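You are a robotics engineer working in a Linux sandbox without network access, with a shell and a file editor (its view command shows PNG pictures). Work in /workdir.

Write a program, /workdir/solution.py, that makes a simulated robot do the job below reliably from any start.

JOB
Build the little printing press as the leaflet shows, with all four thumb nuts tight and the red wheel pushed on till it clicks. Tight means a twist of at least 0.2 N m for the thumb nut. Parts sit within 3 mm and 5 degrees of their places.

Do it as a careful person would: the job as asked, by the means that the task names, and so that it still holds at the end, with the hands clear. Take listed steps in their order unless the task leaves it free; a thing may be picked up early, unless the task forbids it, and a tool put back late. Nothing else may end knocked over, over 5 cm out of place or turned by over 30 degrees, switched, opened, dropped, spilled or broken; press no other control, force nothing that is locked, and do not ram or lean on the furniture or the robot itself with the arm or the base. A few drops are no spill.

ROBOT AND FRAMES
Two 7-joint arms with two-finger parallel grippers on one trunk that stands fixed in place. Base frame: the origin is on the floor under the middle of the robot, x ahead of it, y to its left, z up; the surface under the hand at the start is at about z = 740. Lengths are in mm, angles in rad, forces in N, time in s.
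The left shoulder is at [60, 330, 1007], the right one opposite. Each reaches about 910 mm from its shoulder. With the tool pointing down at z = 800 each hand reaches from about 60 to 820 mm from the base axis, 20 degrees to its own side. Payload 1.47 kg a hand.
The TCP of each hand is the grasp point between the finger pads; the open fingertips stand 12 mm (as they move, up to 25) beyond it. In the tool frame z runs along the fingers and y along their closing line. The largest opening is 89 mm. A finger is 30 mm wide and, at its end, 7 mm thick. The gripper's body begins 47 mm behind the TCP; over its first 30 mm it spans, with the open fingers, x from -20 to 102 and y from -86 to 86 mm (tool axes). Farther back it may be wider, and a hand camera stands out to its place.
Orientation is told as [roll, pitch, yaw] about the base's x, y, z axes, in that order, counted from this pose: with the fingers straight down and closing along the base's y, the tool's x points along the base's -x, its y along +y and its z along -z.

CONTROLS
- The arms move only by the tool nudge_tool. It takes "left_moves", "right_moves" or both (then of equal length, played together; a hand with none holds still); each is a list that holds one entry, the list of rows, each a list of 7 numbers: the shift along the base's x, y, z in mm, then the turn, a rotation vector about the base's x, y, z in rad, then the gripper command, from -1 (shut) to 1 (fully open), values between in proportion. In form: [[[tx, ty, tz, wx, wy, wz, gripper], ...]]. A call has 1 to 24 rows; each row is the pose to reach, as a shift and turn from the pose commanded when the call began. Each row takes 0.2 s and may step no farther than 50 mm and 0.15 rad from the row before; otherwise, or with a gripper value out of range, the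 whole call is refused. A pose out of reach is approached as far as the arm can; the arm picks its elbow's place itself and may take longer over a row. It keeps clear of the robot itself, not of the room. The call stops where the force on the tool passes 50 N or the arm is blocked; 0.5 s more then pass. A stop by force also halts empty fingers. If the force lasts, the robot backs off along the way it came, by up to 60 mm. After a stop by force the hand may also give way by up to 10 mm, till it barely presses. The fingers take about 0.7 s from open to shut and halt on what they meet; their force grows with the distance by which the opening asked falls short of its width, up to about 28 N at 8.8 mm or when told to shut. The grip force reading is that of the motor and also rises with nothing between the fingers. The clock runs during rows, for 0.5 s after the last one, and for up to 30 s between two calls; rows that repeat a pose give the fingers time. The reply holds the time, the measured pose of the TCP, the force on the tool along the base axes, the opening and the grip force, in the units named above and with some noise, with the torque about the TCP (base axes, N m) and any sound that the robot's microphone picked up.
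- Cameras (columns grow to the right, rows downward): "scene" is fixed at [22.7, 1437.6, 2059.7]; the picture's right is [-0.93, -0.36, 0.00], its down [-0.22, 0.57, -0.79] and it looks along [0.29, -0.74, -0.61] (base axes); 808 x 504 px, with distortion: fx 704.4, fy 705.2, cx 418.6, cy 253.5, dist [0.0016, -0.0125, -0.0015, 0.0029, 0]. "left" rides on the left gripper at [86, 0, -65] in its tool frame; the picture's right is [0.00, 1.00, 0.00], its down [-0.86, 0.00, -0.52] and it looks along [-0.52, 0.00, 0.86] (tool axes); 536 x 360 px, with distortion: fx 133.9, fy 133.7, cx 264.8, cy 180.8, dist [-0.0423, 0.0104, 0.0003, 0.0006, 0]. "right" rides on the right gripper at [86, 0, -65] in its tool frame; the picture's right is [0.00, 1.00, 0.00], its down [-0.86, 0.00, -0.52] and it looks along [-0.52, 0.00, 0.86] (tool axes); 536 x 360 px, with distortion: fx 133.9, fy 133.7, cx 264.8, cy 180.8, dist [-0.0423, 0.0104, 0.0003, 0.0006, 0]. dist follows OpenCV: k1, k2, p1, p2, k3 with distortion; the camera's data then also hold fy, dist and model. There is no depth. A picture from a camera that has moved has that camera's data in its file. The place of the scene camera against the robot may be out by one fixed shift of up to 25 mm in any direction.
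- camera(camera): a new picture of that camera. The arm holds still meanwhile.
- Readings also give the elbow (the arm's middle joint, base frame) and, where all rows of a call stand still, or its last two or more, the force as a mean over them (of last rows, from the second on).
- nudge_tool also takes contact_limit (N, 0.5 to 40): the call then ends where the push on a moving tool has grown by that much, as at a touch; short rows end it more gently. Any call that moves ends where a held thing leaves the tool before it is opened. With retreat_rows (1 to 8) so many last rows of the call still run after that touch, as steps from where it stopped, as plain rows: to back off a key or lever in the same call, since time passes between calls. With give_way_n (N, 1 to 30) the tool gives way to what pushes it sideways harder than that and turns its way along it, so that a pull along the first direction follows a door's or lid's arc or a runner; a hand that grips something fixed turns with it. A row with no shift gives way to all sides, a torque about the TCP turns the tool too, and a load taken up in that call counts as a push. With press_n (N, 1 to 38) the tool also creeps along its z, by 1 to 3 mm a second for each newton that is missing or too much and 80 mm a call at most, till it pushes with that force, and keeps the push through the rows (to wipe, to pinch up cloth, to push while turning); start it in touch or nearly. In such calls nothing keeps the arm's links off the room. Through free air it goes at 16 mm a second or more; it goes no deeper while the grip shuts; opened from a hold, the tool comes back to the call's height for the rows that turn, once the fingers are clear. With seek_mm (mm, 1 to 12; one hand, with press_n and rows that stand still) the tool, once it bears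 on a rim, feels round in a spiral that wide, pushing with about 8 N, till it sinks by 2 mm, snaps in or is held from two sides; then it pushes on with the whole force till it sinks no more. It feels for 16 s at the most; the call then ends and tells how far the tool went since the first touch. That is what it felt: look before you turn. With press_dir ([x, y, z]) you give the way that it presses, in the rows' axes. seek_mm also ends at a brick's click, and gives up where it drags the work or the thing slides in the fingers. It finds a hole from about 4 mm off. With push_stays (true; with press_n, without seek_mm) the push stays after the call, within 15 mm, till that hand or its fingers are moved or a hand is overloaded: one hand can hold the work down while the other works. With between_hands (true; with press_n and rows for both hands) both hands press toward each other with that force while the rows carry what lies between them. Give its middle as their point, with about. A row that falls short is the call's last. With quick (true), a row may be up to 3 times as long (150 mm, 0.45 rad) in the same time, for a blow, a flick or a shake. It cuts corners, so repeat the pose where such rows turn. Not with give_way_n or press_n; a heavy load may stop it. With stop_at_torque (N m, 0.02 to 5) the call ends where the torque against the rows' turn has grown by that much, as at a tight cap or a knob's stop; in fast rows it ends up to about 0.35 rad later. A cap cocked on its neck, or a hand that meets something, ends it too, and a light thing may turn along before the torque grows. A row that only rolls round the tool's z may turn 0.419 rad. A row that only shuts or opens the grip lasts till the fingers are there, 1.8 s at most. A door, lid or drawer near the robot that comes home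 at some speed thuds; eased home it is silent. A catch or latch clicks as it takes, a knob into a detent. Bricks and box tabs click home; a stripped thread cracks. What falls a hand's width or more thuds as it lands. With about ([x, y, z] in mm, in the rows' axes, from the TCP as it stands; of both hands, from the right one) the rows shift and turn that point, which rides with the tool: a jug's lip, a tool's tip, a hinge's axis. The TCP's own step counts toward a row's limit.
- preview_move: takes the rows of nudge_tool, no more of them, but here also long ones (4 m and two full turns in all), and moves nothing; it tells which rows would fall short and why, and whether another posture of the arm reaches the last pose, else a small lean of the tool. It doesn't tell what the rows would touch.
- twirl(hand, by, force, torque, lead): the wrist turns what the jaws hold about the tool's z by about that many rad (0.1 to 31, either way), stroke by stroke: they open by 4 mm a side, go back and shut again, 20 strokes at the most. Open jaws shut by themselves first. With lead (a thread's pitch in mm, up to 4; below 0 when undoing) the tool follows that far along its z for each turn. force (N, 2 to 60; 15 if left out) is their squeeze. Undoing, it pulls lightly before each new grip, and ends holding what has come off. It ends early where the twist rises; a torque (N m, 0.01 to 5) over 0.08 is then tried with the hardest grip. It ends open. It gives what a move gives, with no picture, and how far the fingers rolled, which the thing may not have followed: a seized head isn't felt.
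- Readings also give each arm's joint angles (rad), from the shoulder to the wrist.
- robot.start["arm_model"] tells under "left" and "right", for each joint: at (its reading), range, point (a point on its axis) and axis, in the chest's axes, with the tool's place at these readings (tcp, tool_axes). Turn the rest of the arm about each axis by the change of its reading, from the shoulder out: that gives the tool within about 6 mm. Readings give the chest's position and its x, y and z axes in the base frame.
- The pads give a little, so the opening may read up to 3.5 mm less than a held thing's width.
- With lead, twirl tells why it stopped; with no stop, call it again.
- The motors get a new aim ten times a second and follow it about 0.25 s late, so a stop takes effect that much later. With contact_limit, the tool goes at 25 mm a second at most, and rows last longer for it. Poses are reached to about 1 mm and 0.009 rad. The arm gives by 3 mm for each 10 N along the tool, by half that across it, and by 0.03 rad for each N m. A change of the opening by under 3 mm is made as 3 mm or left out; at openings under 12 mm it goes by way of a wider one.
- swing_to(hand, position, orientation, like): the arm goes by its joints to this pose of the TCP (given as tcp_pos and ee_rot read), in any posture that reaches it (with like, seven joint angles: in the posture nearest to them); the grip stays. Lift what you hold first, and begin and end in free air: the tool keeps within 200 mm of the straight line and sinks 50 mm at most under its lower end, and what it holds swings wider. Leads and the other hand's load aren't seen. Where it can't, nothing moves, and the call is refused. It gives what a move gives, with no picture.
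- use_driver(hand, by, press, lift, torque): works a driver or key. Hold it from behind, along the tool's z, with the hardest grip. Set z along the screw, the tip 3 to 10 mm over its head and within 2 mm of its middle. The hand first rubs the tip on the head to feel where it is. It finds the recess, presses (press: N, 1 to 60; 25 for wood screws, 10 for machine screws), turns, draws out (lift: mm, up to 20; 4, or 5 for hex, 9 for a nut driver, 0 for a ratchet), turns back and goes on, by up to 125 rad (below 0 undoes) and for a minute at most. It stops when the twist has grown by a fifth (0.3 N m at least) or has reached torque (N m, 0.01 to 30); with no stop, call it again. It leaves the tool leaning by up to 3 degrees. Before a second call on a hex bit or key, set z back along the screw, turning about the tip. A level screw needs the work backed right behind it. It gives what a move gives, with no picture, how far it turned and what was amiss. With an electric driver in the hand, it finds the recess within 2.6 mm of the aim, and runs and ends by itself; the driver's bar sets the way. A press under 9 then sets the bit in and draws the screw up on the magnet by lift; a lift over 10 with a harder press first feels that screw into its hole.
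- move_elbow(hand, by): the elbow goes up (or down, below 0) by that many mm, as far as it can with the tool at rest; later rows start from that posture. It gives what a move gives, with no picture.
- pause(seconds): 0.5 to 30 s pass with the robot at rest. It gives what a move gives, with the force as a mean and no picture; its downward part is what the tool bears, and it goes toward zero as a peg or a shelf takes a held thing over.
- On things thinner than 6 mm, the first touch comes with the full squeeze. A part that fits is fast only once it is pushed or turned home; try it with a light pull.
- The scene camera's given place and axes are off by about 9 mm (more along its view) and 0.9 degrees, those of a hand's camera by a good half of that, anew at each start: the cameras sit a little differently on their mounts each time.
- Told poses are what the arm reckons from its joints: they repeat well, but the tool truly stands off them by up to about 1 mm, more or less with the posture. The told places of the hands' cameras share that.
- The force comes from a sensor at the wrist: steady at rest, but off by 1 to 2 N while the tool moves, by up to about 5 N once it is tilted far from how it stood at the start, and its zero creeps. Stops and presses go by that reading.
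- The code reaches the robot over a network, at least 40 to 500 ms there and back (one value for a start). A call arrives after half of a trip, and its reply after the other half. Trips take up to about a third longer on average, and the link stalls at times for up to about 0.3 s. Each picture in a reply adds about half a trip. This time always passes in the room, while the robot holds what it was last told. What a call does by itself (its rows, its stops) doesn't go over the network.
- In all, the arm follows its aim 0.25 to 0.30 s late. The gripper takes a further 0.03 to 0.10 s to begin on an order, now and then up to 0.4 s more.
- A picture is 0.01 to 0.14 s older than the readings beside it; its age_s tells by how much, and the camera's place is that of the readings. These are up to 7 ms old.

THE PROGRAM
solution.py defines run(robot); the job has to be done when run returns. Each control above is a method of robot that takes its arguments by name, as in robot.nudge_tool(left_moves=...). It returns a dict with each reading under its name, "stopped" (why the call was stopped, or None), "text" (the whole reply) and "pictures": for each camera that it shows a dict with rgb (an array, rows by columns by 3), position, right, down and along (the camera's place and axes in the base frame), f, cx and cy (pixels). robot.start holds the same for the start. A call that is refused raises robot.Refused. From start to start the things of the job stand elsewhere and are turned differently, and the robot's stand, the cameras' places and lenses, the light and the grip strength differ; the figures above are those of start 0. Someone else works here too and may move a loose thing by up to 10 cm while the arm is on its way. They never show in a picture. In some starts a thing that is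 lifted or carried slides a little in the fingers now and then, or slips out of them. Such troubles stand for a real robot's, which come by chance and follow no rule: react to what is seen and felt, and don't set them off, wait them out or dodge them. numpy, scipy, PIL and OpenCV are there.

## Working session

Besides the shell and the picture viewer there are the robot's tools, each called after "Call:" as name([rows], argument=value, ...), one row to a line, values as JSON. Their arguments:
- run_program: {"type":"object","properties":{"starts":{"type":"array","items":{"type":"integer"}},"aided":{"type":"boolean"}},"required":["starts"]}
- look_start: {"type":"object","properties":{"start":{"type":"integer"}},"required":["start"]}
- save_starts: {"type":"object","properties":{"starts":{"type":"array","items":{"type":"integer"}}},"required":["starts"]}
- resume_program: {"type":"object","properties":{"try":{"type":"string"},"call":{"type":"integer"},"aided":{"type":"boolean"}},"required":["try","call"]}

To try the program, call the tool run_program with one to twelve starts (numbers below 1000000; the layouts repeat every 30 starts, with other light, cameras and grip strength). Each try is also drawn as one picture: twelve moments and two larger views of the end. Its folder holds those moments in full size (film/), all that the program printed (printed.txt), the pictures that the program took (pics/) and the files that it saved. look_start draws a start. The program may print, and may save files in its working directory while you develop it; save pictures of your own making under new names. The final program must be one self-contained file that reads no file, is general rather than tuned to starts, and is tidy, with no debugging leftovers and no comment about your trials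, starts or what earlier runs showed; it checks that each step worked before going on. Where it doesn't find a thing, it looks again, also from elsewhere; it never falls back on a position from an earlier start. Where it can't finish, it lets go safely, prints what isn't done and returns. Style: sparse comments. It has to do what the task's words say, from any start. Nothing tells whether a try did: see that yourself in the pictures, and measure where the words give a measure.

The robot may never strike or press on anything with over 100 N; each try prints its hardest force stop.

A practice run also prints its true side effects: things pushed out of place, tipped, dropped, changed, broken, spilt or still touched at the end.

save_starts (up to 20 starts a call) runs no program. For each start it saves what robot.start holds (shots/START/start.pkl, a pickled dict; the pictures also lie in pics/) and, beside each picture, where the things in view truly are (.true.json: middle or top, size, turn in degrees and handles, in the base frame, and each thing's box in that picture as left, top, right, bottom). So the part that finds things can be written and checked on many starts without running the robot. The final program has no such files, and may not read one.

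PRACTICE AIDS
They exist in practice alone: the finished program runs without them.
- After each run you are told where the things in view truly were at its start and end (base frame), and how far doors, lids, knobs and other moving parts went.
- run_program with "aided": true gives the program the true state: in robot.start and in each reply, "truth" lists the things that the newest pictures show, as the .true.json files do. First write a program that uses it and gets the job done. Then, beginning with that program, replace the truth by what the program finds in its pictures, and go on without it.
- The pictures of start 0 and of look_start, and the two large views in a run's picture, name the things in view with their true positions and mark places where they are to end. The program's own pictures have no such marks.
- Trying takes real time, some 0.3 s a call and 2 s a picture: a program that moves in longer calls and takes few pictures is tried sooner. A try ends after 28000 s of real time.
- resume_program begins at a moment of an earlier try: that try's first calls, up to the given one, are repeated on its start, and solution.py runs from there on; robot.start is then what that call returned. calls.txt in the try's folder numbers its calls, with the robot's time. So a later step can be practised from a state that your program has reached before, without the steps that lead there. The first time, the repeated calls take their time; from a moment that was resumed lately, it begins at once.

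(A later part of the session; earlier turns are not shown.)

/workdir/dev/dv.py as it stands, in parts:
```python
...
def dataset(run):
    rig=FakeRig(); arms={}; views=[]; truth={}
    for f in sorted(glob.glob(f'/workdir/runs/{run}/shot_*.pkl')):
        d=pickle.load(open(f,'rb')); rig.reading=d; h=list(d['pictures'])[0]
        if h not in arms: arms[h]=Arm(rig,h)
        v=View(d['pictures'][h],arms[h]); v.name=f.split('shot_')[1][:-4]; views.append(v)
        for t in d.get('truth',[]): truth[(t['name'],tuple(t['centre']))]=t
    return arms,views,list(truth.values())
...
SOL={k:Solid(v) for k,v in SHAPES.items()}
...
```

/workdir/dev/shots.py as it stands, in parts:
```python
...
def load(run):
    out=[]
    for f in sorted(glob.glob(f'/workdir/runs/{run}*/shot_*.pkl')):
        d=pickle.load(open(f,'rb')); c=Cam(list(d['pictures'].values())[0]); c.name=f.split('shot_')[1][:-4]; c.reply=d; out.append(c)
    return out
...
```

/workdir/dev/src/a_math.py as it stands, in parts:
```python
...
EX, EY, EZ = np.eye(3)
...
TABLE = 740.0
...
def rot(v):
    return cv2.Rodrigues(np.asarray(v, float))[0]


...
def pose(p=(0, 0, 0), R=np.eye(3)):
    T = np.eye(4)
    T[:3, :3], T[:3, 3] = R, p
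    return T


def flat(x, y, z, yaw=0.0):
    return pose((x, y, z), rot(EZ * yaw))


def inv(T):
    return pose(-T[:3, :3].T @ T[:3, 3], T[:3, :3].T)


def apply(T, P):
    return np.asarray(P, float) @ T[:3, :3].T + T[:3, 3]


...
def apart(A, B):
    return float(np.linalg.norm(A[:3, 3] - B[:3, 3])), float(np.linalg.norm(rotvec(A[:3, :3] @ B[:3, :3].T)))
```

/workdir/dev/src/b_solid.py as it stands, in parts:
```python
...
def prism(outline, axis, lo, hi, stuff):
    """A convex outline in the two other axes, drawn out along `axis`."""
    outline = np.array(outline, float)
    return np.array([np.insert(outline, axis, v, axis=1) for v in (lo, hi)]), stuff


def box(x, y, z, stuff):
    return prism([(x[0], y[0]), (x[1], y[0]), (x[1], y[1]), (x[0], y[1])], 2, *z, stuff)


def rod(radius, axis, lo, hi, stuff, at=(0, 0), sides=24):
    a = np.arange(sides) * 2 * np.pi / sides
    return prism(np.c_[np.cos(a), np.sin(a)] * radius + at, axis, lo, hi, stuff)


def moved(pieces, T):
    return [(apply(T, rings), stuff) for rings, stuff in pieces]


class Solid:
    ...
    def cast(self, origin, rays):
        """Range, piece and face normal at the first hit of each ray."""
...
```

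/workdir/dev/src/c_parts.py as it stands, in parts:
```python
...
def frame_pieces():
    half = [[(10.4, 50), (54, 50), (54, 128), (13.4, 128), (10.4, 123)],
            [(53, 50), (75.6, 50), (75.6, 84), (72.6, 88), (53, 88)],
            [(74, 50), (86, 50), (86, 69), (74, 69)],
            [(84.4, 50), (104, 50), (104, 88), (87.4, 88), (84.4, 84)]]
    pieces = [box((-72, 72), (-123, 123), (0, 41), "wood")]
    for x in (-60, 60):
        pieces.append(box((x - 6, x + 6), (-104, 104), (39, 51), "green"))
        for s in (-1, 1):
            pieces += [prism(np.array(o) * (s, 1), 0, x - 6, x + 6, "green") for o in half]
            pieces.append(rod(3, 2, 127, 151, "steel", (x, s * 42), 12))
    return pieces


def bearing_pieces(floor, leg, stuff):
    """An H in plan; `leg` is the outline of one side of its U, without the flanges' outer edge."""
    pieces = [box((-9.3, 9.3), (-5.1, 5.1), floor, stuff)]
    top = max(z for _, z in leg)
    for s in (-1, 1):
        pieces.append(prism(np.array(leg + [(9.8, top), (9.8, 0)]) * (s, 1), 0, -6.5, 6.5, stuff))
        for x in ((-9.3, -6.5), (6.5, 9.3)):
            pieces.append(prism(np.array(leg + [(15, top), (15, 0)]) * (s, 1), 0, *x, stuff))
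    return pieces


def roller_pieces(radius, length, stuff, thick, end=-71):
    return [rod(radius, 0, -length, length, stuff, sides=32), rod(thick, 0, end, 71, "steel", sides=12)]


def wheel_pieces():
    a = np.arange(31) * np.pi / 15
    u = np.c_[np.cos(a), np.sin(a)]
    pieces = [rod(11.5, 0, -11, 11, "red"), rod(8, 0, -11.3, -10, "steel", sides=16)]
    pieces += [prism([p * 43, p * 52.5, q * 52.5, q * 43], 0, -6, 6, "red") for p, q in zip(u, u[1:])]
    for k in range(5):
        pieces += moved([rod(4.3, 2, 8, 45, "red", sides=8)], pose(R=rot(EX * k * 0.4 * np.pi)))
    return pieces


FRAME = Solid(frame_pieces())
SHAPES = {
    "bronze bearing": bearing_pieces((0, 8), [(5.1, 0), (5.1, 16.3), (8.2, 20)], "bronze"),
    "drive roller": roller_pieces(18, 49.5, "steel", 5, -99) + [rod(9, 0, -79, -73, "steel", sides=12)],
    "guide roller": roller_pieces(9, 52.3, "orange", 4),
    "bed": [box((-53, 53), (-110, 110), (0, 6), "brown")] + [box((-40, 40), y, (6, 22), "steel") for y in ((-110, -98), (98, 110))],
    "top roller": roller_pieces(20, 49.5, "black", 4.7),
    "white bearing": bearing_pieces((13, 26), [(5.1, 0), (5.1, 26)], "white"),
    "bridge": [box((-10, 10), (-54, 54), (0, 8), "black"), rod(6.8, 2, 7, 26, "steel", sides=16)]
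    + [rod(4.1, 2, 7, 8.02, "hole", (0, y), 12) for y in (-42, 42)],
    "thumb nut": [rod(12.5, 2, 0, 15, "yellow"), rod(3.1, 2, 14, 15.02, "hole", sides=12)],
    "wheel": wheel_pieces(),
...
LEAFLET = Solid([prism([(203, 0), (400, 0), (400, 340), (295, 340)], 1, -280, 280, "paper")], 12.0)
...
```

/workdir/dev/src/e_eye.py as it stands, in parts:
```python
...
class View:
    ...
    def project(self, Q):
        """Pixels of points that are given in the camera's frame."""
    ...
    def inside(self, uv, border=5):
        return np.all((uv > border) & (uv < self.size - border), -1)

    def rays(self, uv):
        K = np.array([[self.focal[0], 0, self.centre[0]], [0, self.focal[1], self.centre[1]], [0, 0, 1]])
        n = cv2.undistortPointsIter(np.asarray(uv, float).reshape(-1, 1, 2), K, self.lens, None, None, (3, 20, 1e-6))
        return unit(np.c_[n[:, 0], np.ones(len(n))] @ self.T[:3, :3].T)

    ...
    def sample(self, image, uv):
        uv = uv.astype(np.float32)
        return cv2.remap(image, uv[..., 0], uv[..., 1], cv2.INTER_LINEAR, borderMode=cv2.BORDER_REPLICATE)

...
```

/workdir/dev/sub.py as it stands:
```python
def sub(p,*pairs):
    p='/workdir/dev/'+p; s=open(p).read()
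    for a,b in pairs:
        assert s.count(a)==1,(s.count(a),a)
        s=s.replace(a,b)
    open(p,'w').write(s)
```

View /workdir/pics/a.png

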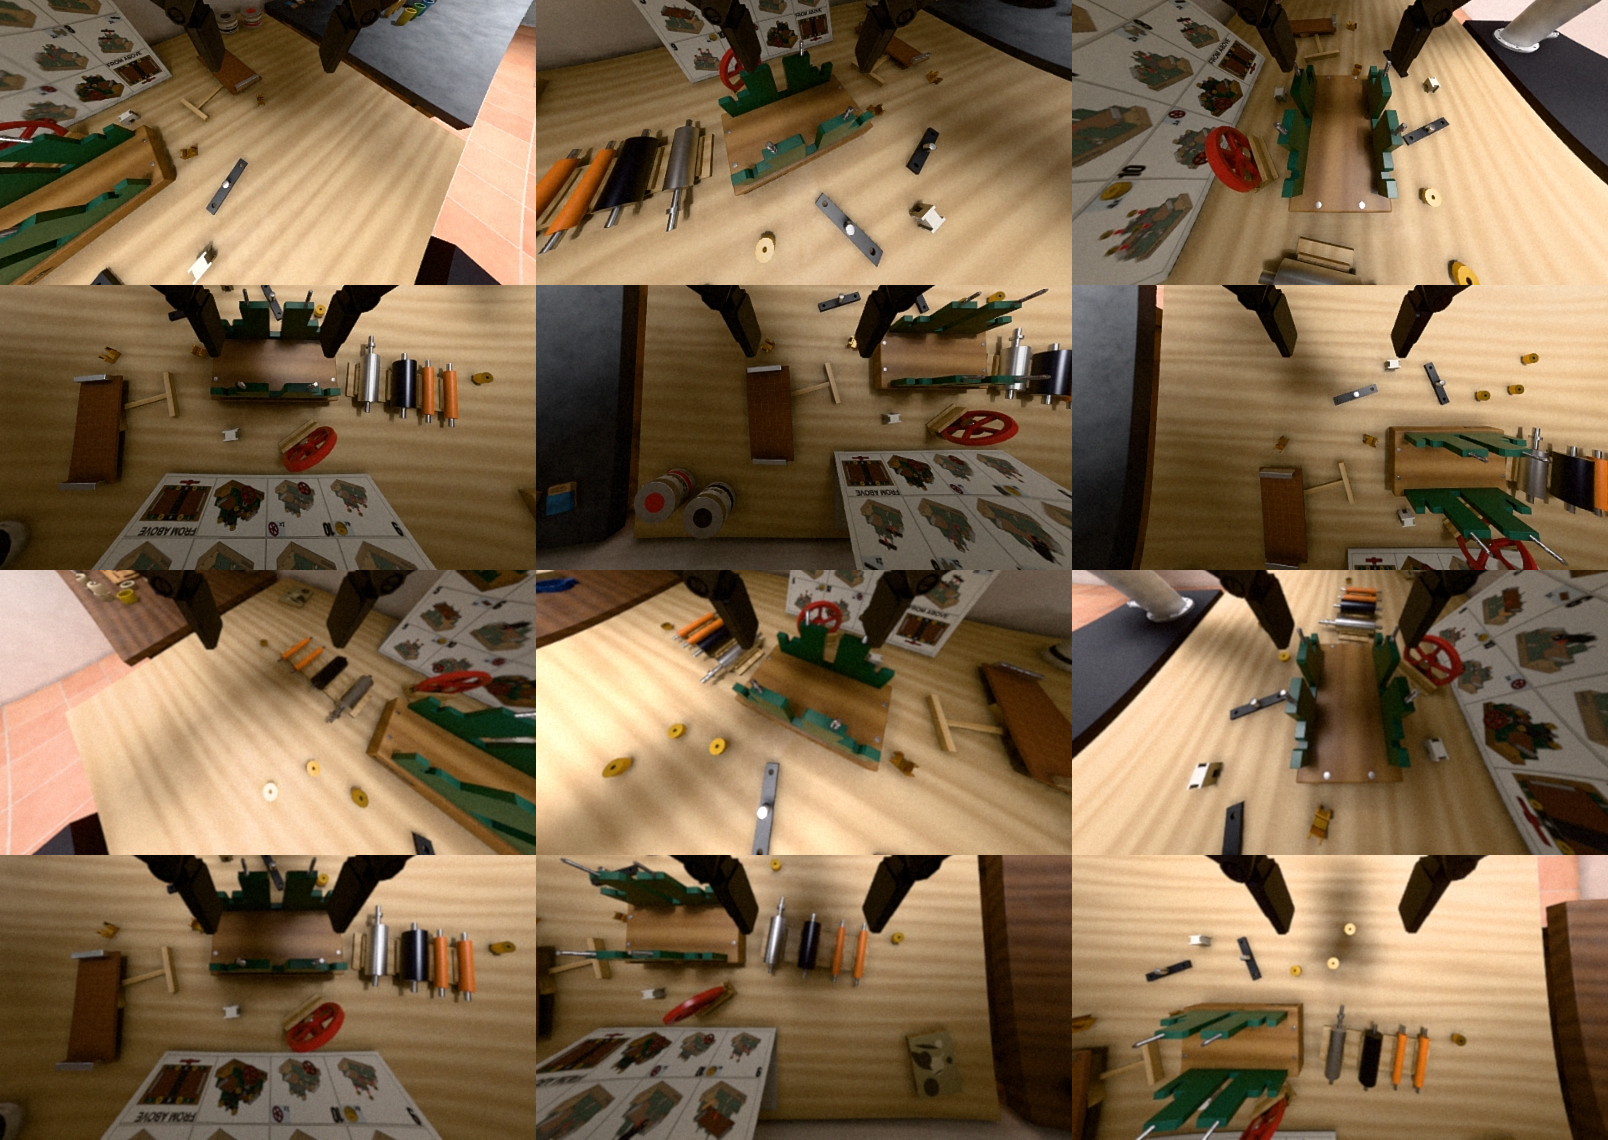

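```bash
cd /workdir/dev; export OMP_NUM_THREADS=1 OPENBLAS_NUM_THREADS=1; cp -r src src_old1; cat > u1.py <<'E'
from sub import sub
sub('src/c_parts.py',
('box((-72, 72), (-123, 123), (0, 41), "wood")','box((-72, 72), (-125, 125), (0, 39), "wood")'),
('(-104, 104), (39, 51), "green")','(-104, 104), (38, 51), "green")'),
('''def bearing_pieces(floor, leg, stuff):
    """An H in plan; `leg` is the outline of one side of its U, without the flanges' outer edge."""
    pieces = [box((-9.3, 9.3), (-5.1, 5.1), floor, stuff)]
    top = max(z for _, z in leg)
    for s in (-1, 1):
        pieces.append(prism(np.array(leg + [(9.8, top), (9.8, 0)]) * (s, 1), 0, -6.5, 6.5, stuff))
        for x in ((-9.3, -6.5), (6.5, 9.3)):''','''def bearing_pieces(floor, leg, stuff):
    """An H in plan; `leg` is the outline of one side of its U, without the flanges' outer edge."""
    half, top = leg[0][0], leg[-1][1]
    pieces = [box((-9.4, 9.4), (-half, half), floor, stuff)]
    for s in (-1, 1):
        pieces.append(prism(np.array(leg + [(10, top), (10, 0)]) * (s, 1), 0, -6.4, 6.4, stuff))
        for x in ((-9.4, -6.4), (6.4, 9.4)):'''),
('end=-71):','end=-70.5):'),('end, 71, "steel"','end, 70.5, "steel"'),
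('''    pieces = [rod(11.5, 0, -11, 11, "red"), rod(8, 0, -11.3, -10, "steel", sides=16)]
    pieces += [prism([p * 43, p * 52.5, q * 52.5, q * 43], 0, -6, 6, "red") for p, q in zip(u, u[1:])]
    for k in range(5):
        pieces += moved([rod(4.3, 2, 8, 45, "red", sides=8)], pose(R=rot(EX * k * 0.4 * np.pi)))
    return pieces''','''    pieces = [rod(11.5, 0, -9, 11.5, "red"), rod(9.3, 0, -11, -8, "steel", sides=16)]
    pieces += [prism([p * 43, p * 52, q * 52, q * 43], 0, -5.6, 5.6, "red") for p, q in zip(u, u[1:])]
    for k in range(5):
        pieces += moved([rod(4.3, 2, 8, 45, "red", sides=8)], pose(R=rot(EX * k * 0.4 * np.pi)))
    return pieces'''),
('bearing_pieces((0, 8),','bearing_pieces((0, 7.7),'),
('bearing_pieces((13, 26), [(5.1, 0), (5.1, 26)]','bearing_pieces((13.2, 26), [(5.6, 0), (5.6, 26)]'),
('((-110, -98), (98, 110))','((-109.6, -98.2), (98.2, 109.6))'),
('roller_pieces(20, 49.5, "black", 4.7)','roller_pieces(20, 49.5, "rubber", 4.6)'),
('rod(6.8, 2, 7, 26, "steel"','rod(6.6, 2, 7, 25.7, "steel"'),
('rod(12.5, 2, 0, 15, "yellow")','rod(12.3, 2, 0, 15, "yellow")'),
)
E
python u1.py; cat > t_lab.py <<'E'
from dv import *
CAL=pickle.load(open('cal.pkl','rb')); out={}
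for run in [k for k in CAL if isinstance(k,str)]:
    arms,views,truth=dataset(run)
    for h in arms: arms[h].mount=CAL[run,h][1]
    F=CAL[run,'left'][0]; ref=CAL[run]; print(run,[(h,apart(CAL[run,h][0],flat(round(F[0,3]/50)*50,round(F[1,3]/50)*50,740))) for h in arms],np.round([r[2] for r in ref],2))
E
python t_lab.py
```

```text
009_start0 [('left', (0.362928422165011, 0.0005543200255204379)), ('right', (2.159225243966948, 0.004720452510743199))] [0.57 0.48 0.55 0.66 0.61 0.48 0.57 0.61 0.64 0.75 0.61 0.52 0.55 0.64 0.52 0.55]
009_start1 [('left', (0.13121647753159316, 0.00019698927351102064)), ('right', (1.3439788390329996, 0.003155596957346189))] [0.66 0.51 0.77 0.66 0.69 0.79 0.49 0.59 0.49 0.53 0.54 0.73 0.73 0.71 0.51 0.69]
011_start12 [('left', (0.2137984834081946, 0.0005309659968804374)), ('right', (0.7386206310286985, 0.0010789044731327893))] [0.71 0.71 0.86 0.75 0.66 0.81 0.64 0.62 0.57 0.62 0.62 0.77 0.74 0.7  0.73 0.59]
011_start17 [('left', (0.31058960493466786, 0.0010534729233212413)), ('right', (0.20297724020913102, 0.0011394953677030086))] [0.72 0.62 0.8  0.63 0.75 0.79 0.5  0.61 0.49 0.56 0.59 0.67 0.7  0.68 0.64 0.45]
011_start18 [('left', (0.39014772139428583, 0.0015940097018926804)), ('right', (1.7699670061587516, 0.0033956837967258576))] [0.69 0.61 0.67 0.74 0.74 0.62 0.62 0.59 0.57 0.65 0.58 0.61 0.64 0.76 0.52 0.67]
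011_start2 [('left', (1.2893408896048097, 0.0023578545709838075)), ('right', (2.1466811364066234, 0.0033468375730688984))] [0.6  0.55 0.51 0.48 0.57 0.66 0.52 0.47 0.43 0.41 0.49 0.57 0.54 0.6  0.62 0.43]
011_start22 [('left', (0.5893595156302646, 0.0016827221776245845)), ('right', (0.23198131786513962, 0.001322543871566396))] [0.56 0.6  0.69 0.65 0.62 0.68 0.58 0.55 0.5  0.55 0.38 0.69 0.72 0.67 0.56 0.5 ]
011_start28 [('left', (0.2719106781800869, 0.0008344101618195703)), ('right', (1.5461703090114605, 0.006399356204664632))] [0.58 0.55 0.61 0.44 0.51 0.57 0.52 0.48 0.53 0.37 0.66 0.69 0.67 0.75 0.43 0.41]
011_start4 [('left', (0.7602719368357599, 0.0012077294756876896)), ('right', (0.9906715724608351, 0.0031300570398320395))] [0.73 0.68 0.68 0.56 0.6  0.69 0.63 0.6  0.64 0.44 0.72 0.62 0.77 0.69 0.52 0.5 ]
011_start5 [('left', (0.7067755160102548, 0.0022442762291997893)), ('right', (1.2037312786248038, 0.0015883077774292396))] [0.54 0.66 0.63 0.61 0.6  0.62 0.53 0.61 0.51 0.63 0.52 0.71 0.63 0.59 0.44 0.51]
011_start7 [('left', (0.9041249323033701, 0.0010417681680305888)), ('right', (0.20094494717203287, 0.0007768288712069031))] [0.57 0.6  0.58 0.61 0.62 0.5  0.61 0.56 0.61 0.46 0.66 0.67 0.68 0.75 0.46 0.45]
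011_start9 [('left', (1.1715335426537812, 0.0019073540133317589)), ('right', (0.9937380991047658, 0.0008800923276862593))] [0.66 0.75 0.66 0.7  0.78 0.57 0.57 0.51 0.56 0.43 0.74 0.69 0.73 0.71 0.47 0.55]
```

```bash
cd /workdir/dev; export OMP_NUM_THREADS=1 OPENBLAS_NUM_THREADS=1; cat > t_lab.py <<'E'
from dv import *
def labels(v,scene):
    H=278
    uv=np.stack(np.meshgrid(np.arange(536),np.arange(H)),-1).reshape(-1,2); rays=v.rays(uv); eye=v.T[:3,3]
    best=(TABLE-eye[2])/np.minimum(rays[:,2],-1e-3); P=eye+rays*best[:,None]
    lab=np.where((P[:,0]>300)&(P[:,0]<880)&(np.abs(P[:,1]+100)<600),'table','').astype('U16')
    for S,T in scene+[v.fingers]:
        near=np.nonzero(np.linalg.norm(np.cross(rays,apply(T,S.middle)-eye),axis=1)<S.radius)[0]
        for ch in np.array_split(near,max(1,len(near)//8000)):
            if not len(ch): continue
            t,p,_=S.cast(apply(inv(T),eye),rays[ch]@T[:3,:3]); m=t<best[ch]; best[ch[m]]=t[m]
            lab[ch[m]]=S.stuff[p[m]]
    names,L=np.unique(lab,return_inverse=True)
    return [str(n) for n in names],L.reshape(H,536).astype(np.uint8)
if __name__=='__main__':
    CAL=pickle.load(open('cal.pkl','rb')); out={}
    runs=[k for k in CAL if isinstance(k,str)][int(sys.argv[1])::2]
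    for run in runs:
        arms,views,truth=dataset(run)
        for h in arms: arms[h].mount=CAL[run,h][1]
        F=CAL[run,'left'][0]
        scene=[(FRAME,F),(LEAFLET,F)]+[(SOL[k],T) for k,T,_,_ in CAL[run]]
        for v in views:
            if 'start' not in v.name: out[run,v.name]=labels(v,scene)
    pickle.dump(out,open(f'lab{sys.argv[1]}.pkl','wb'))
E
time (python t_lab.py 0 & python t_lab.py 1; wait)
```

```text
real	0m22.169s
user	0m42.596s
sys	0m0.630s
```

```bash
cd /workdir/dev; export OMP_NUM_THREADS=1 OPENBLAS_NUM_THREADS=1; cat > t_feat.py <<'E'
from dv import *
GRID=np.stack(np.meshgrid(np.arange(320,880,12.),np.arange(-700,520,12.),[TABLE]),-1).reshape(-1,3)
def tones(v):
    q=np.log(cv2.GaussianBlur(v.rgb[:int(v.size[1])+1],(0,0),0.6)+0.02)
    c=np.dstack([q[...,0]-q[...,1],q[...,2]-q[...,1],q[...,1]])
    Q=apply(inv(v.T),GRID); uv=v.project(Q); ok=v.inside(uv)&(Q[:,2]>0.35*np.linalg.norm(Q,axis=1))
    table=np.median(v.sample(c,uv[ok][None])[0],0).astype(np.float32)
    like=np.exp(-np.sum(((c-table)/np.float32([0.07,0.2,1.0]))**2,2))
    small=cv2.resize(np.dstack([(c-table)*like[...,None],like]),None,fx=0.25,fy=0.25,interpolation=cv2.INTER_AREA)
    near=cv2.resize(cv2.GaussianBlur(small,(0,0),2.5)+0.05*cv2.GaussianBlur(small,(0,0),10),c.shape[1::-1])
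    around=table+near[...,:3]/(near[...,3:]+1e-3)
    return np.dstack([c-around,around[...,2]+0.7,(around-table)[...,1]])
def sets():
    CAL=pickle.load(open('cal.pkl','rb'))
    for run in [k for k in CAL if isinstance(k,str)]:
        arms,views,truth=dataset(run)
        for h in arms: arms[h].mount=CAL[run,h][1]
        yield run,arms,views,CAL[run,'left'][0],CAL[run]
if __name__=='__main__':
    LAB={**pickle.load(open('lab0.pkl','rb')),**pickle.load(open('lab1.pkl','rb'))}; X=[];Y=[];G=[];W=[]
    for g,(run,arms,views,F,ref) in enumerate(sets()):
        for v in views:
            if (run,v.name) not in LAB: continue
            names,L=LAB[run,v.name]; f=tones(v)[:278]; H=min(len(f),278); L=L[:H]; f=f[:H]
            k=cv2.getStructuringElement(cv2.MORPH_CROSS,(3,3)); core=cv2.erode(L,k)==cv2.dilate(L,k)
            for j,n in enumerate(names):
                if n in('','paper','hole'): continue
                m=(L==j)&core
                px=f[m]; px=px[np.random.permutation(len(px))[:1200 if n=='table' else 100]]
                if n=='table':
                    nearby=cv2.dilate((L!=j).astype(np.uint8)*(L!=names.index('')),np.ones((9,9)))>0
                    p2=f[m&nearby]; px=np.vstack([px[:600],p2[np.random.permutation(len(p2))[:600]]])
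                X.append(px); Y+=[n]*len(px); G+=[g]*len(px)
    X=np.vstack(X); Y=np.array(Y); G=np.array(G); pickle.dump((X,Y,G),open('feat.pkl','wb'))
    for n in np.unique(Y): print(f'{n:8s}',(Y==n).sum(),*[np.percentile(X[Y==n,k],[5,50,95]) for k in range(5)])
E
time python t_feat.py
```

```text
black    12065 [-0.22 -0.1   0.15] [-0.41  0.21  0.4 ] [-1.91 -1.1  -0.3 ] [-0.37  0.06  0.3 ] [-0.03  0.03  0.17]
bronze   10939 [0.04 0.23 0.4 ] [-1.91 -1.15 -0.12] [-1.18 -0.67  0.09] [-0.36  0.09  0.36] [-0.07  0.01  0.1 ]
brown    11730 [0.23 0.36 0.44] [-1.17 -0.76 -0.17] [-1.11 -0.74 -0.51] [-0.59 -0.16  0.17] [-0.11 -0.03  0.03]
green    14200 [-1.41 -0.58 -0.03] [-1.2  -0.38  0.15] [-1.69 -0.88 -0.21] [-0.47 -0.05  0.25] [-0.08 -0.01  0.09]
hand     14200 [-0.13  0.1   0.31] [-0.93 -0.23  0.25] [-2.79 -1.58  0.17] [-0.64 -0.    0.35] [-0.06  0.03  0.12]
orange   10550 [0.31 0.43 0.56] [-1.75 -0.95 -0.24] [-1.05 -0.33 -0.02] [-0.27  0.06  0.31] [-0.06  0.01  0.07]
red      12545 [0.07 1.04 1.46] [-0.93 -0.4   0.05] [-1.89 -1.23 -0.1 ] [-0.47 -0.07  0.23] [-0.07 -0.01  0.1 ]
rubber   11471 [-0.22  0.14  0.43] [-0.88  0.15  0.67] [-2.82 -1.9  -0.32] [-0.47 -0.08  0.14] [-0.06  0.    0.07]
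steel    14200 [-0.2  -0.07  0.3 ] [-0.52  0.18  0.38] [-1.12 -0.22  0.63] [-0.6  -0.15  0.19] [-0.06 -0.    0.1 ]
table    170400 [-0.03  0.    0.09] [-0.33  0.    0.05] [-0.48 -0.    0.13] [-0.38  0.09  0.43] [-0.08  0.02  0.13]
white    11183 [-0.17 -0.11  0.05] [-0.25  0.21  0.35] [-0.78  0.16  0.55] [-0.41  0.01  0.26] [-0.05  0.02  0.1 ]
wood     14200 [-0.    0.12  0.24] [-1.   -0.3   0.02] [-0.97 -0.31  0.06] [-0.41 -0.06  0.14] [-0.11 -0.02  0.1 ]
yellow   12679 [-0.08  0.1   0.22] [-1.87 -0.85  0.1 ] [-0.74 -0.31  0.36] [-0.19  0.19  0.42] [-0.04  0.02  0.11]
real	0m3.216s
user	0m3.126s
sys	0m0.121s
```

```bash
cd /workdir/dev; export OMP_NUM_THREADS=1 OPENBLAS_NUM_THREADS=1; cat > t_model.py <<'E'
import numpy as np,pickle,time
from scipy.optimize import minimize
np.set_printoptions(suppress=True,linewidth=200,precision=2)
X,Y,G=pickle.load(open('feat.pkl','rb')); X=X.astype(float)
names=['table','wood','green','red','orange','brown','yellow','bronze','white','steel','black','rubber']
k=np.isin(Y,names); X,Y,G=X[k],Y[k],G[k]; y=np.array([names.index(n) for n in Y]); tr=G%3!=0; te=~tr
def report(tag,L):
    L=L-np.logaddexp.reduce(L,1,keepdims=True); yt=y[te]
    ll=[-L[yt==c,c].mean() for c in range(len(names))]
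    two=[0.5*(np.logaddexp(0,-(L[yt==c,c]-L[yt==c,0])).mean()+np.logaddexp(0,(L[yt==0,c]-L[yt==0,0])).mean()) for c in range(1,len(names))]
    print(tag,'multi',round(np.mean(ll),3),np.array(ll),'\n    vs table',round(np.mean(two),3),np.array(two))
def student(Xa,nu,w=None):
    m=Xa.mean(0); C=np.cov(Xa.T)
    for _ in range(20):
        d=np.einsum('ij,jk,ik->i',Xa-m,np.linalg.inv(C),Xa-m); u=(nu+Xa.shape[1])/(nu+d); m=u@Xa/u.sum(); C=((Xa-m).T*u)@(Xa-m)/len(Xa)
    return m,C
def logt(Xa,m,C,nu):
    d=np.einsum('ij,jk,ik->i',Xa-m,np.linalg.inv(C),Xa-m); return -0.5*np.linalg.slogdet(C)[1]-(nu+Xa.shape[1])/2*np.log1p(d/nu)
for D in (3,4):
    report(f't{D}',np.array([logt(X[te,:D],*student(X[tr&(y==c),:D],5),5) for c in range(len(names))]).T)
def mlp(D,H,tr):
    rng=np.random.default_rng(0); idx=np.concatenate([rng.choice(np.nonzero(tr&(y==c))[0],15000 if c==0 else 3500) for c in range(len(names))])
    sc=np.array([5,2,1.5,2,5])[:D]; A=X[idx,:D]*sc; t=y[idx]; w=1/np.bincount(t)[t]/len(names); K=len(names); O=np.eye(K)[t]
    un=lambda p:(p[:D*H].reshape(D,H),p[D*H:D*H+H],p[D*H+H:-K].reshape(H,K),p[-K:])
    def f(p):
        W,b,V,c=un(p); h=np.tanh(A@W+b); L=h@V+c; L-=np.logaddexp.reduce(L,1,keepdims=True); g=(np.exp(L)-O)*w[:,None]; gh=g@V.T*(1-h*h)
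        return -(w*L[np.arange(len(t)),t]).sum()+2e-5*p@p,np.r_[(A.T@gh).ravel(),gh.sum(0),(h.T@g).ravel(),g.sum(0)]+4e-5*p
    p=minimize(f,rng.normal(size=D*H+H+H*K+K)*0.4,jac=True,method='L-BFGS-B',options=dict(maxiter=400)).x
    W,b,V,c=un(p); return W*sc[:,None],b,V,c
for D,H in ((3,6),(4,6),(4,10),(5,20)):
    W,b,V,c=mlp(D,H,tr); report(f'mlp{D},{H}',np.tanh(X[te,:D]@W+b)@V+c)
E
time python t_model.py
```

```text
t3 multi 0.741 [0.78 1.14 0.14 0.66 0.25 0.39 0.75 1.19 0.59 1.35 0.72 0.93] 
    vs table 0.212 [0.55 0.16 0.25 0.03 0.1  0.26 0.33 0.1  0.27 0.13 0.16]
t4 multi 0.704 [0.82 0.95 0.14 0.65 0.24 0.31 0.75 1.1  0.59 1.18 0.83 0.9 ] 
    vs table 0.209 [0.51 0.18 0.24 0.03 0.11 0.21 0.32 0.09 0.29 0.14 0.18]
mlp3,6 multi 0.646 [0.65 0.91 0.13 0.39 0.29 0.45 0.62 1.02 0.69 1.25 0.7  0.65] 
    vs table 0.114 [0.34 0.01 0.13 0.01 0.04 0.13 0.18 0.11 0.22 0.05 0.05]
mlp4,6 multi 0.587 [0.74 0.81 0.14 0.35 0.2  0.27 0.51 1.08 0.65 1.04 0.67 0.56] 
    vs table 0.112 [0.34 0.01 0.11 0.01 0.04 0.14 0.19 0.09 0.2  0.05 0.04]
mlp4,10 multi 0.524 [0.62 0.77 0.11 0.33 0.2  0.27 0.46 0.93 0.56 0.9  0.61 0.54] 
    vs table 0.097 [0.3  0.01 0.09 0.01 0.04 0.09 0.17 0.09 0.18 0.05 0.04]
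mlp5,20 multi 0.446 [0.63 0.65 0.06 0.25 0.11 0.2  0.42 0.67 0.55 0.76 0.56 0.49] 
    vs table 0.084 [0.3  0.01 0.06 0.01 0.04 0.06 0.1  0.07 0.18 0.05 0.03]
real	0m51.737s
user	0m48.077s
sys	0m3.623s
```

```bash
cd /workdir/dev; export OMP_NUM_THREADS=1 OPENBLAS_NUM_THREADS=1; cat > train.py <<'E'
import numpy as np,pickle,sys,re
from scipy.optimize import minimize
X,Y,G=pickle.load(open(sys.argv[1],'rb')); X=X.astype(float)
names=['table','wood','green','red','orange','brown','yellow','bronze','white','steel','black','rubber']
k=np.isin(Y,names); X,Y,G=X[k],Y[k],G[k]; y=np.array([names.index(n) for n in Y])
D,H,K=4,int(sys.argv[2]),len(names)
rng=np.random.default_rng(0); idx=np.concatenate([rng.choice(np.nonzero(y==c)[0],25000 if c==0 else 5000) for c in range(K)])
sc=np.array([5,2,1.5,2]); A=X[idx,:D]+rng.normal(size=(len(idx),D))*[0.008,0.02,0.03,0.1]; A=A*sc; t=y[idx]; w=1/np.bincount(t)[t]/K; O=np.eye(K)[t]
un=lambda p:(p[:D*H].reshape(D,H),p[D*H:D*H+H],p[D*H+H:-K].reshape(H,K),p[-K:])
def f(p):
    W,b,V,c=un(p); h=np.tanh(A@W+b); L=h@V+c; L-=L.max(1,keepdims=True); P=np.exp(L); s=P.sum(1,keepdims=True); g=(P/s-O)*w[:,None]; gh=g@V.T*(1-h*h)
    return -(w*(L[np.arange(len(t)),t]-np.log(s[:,0]))).sum()+3e-5*p@p,np.r_[(A.T@gh).ravel(),gh.sum(0),(h.T@g).ravel(),g.sum(0)]+6e-5*p
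r=minimize(f,rng.normal(size=D*H+H+H*K+K)*0.4,jac=True,method='L-BFGS-B',options=dict(maxiter=700)); print(r.fun)
W,b,V,c=un(r.x); W=W*sc[:,None]
row=lambda a:'['+', '.join(f'{x:.2f}' for x in a)+']'
txt='''

# ---------------------------------------------------------------- colours

# A one-layer network: a pixel's colour against the table's (TONES), to the stuff that it shows (STUFFS).
TONES = np.float32([
'''+''.join('    '+row(a)+',\n' for a in np.vstack([W,b]))+'''])
STUFFS = {
'''+''.join(f'    "{n}": '+row(np.r_[V[:,j],c[j]])+',\n' for j,n in enumerate(names))+'}\n'
open('src/e0_colours.py','w').write(txt); print(txt)
E
time python train.py feat.pkl 9
```

```text
0.6021903598091575


# ---------------------------------------------------------------- colours

# A one-layer network: a pixel's colour against the table's (TONES), to the stuff that it shows (STUFFS).
TONES = np.float32([
    [0.28, -13.74, 0.84, 7.31, -4.84, -14.17, 13.42, 5.13, 14.43],
    [-6.74, -1.41, -1.34, 0.98, 1.16, 0.62, 5.26, -0.14, 1.22],
    [-0.48, -1.83, 2.50, 0.19, -2.35, -2.17, -2.03, -1.22, 5.67],
    [-0.91, 0.17, 1.36, 0.16, 0.34, -0.39, -0.71, -0.52, 0.75],
    [1.99, 0.60, -0.26, -2.05, -1.54, 0.13, 1.23, -1.78, 0.62],
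])
STUFFS = {
    "table": [5.04, 3.78, 0.97, 1.63, -2.83, -0.08, 2.38, 0.10, 1.87, -5.01],
    "wood": [1.25, -1.09, -2.19, -6.05, 0.21, -2.17, -0.67, -0.45, 1.24, -3.36],
    "green": [1.53, -0.07, -0.36, 0.22, 1.56, 2.35, -3.69, 0.26, -1.90, 0.15],
    "red": [0.29, 2.07, -4.67, 5.07, -0.07, -4.20, -1.41, -3.60, 3.43, 0.86],
    "orange": [0.93, -4.13, 6.33, 1.96, -1.48, -0.23, 1.48, 1.86, 0.69, 0.01],
    "brown": [-0.59, -3.96, -3.14, -3.90, 0.45, 1.39, 0.75, 3.41, 2.57, -1.09],
    "yellow": [1.88, 2.93, 4.42, 0.08, 0.91, -4.08, -1.62, -3.34, -2.50, -0.25],
    "bronze": [2.58, -1.40, 4.25, -0.05, -1.66, -2.14, -1.37, -0.25, -2.54, 0.89],
    "white": [-0.18, 4.32, 0.11, 2.27, -2.05, 4.98, 2.08, 0.44, 1.03, -2.20],
    "steel": [-3.16, -3.80, -3.02, -0.10, -0.65, 2.71, -0.30, -1.24, -0.92, 4.46],
    "black": [-3.07, 1.18, 0.66, -1.38, 3.89, 0.45, 1.71, -0.26, -2.01, 0.98],
    "rubber": [-6.50, 0.18, -3.36, 0.26, 1.69, 1.05, 0.58, 3.11, -0.98, 4.60],
}

real	0m20.259s
user	0m15.966s
sys	0m3.758s
```

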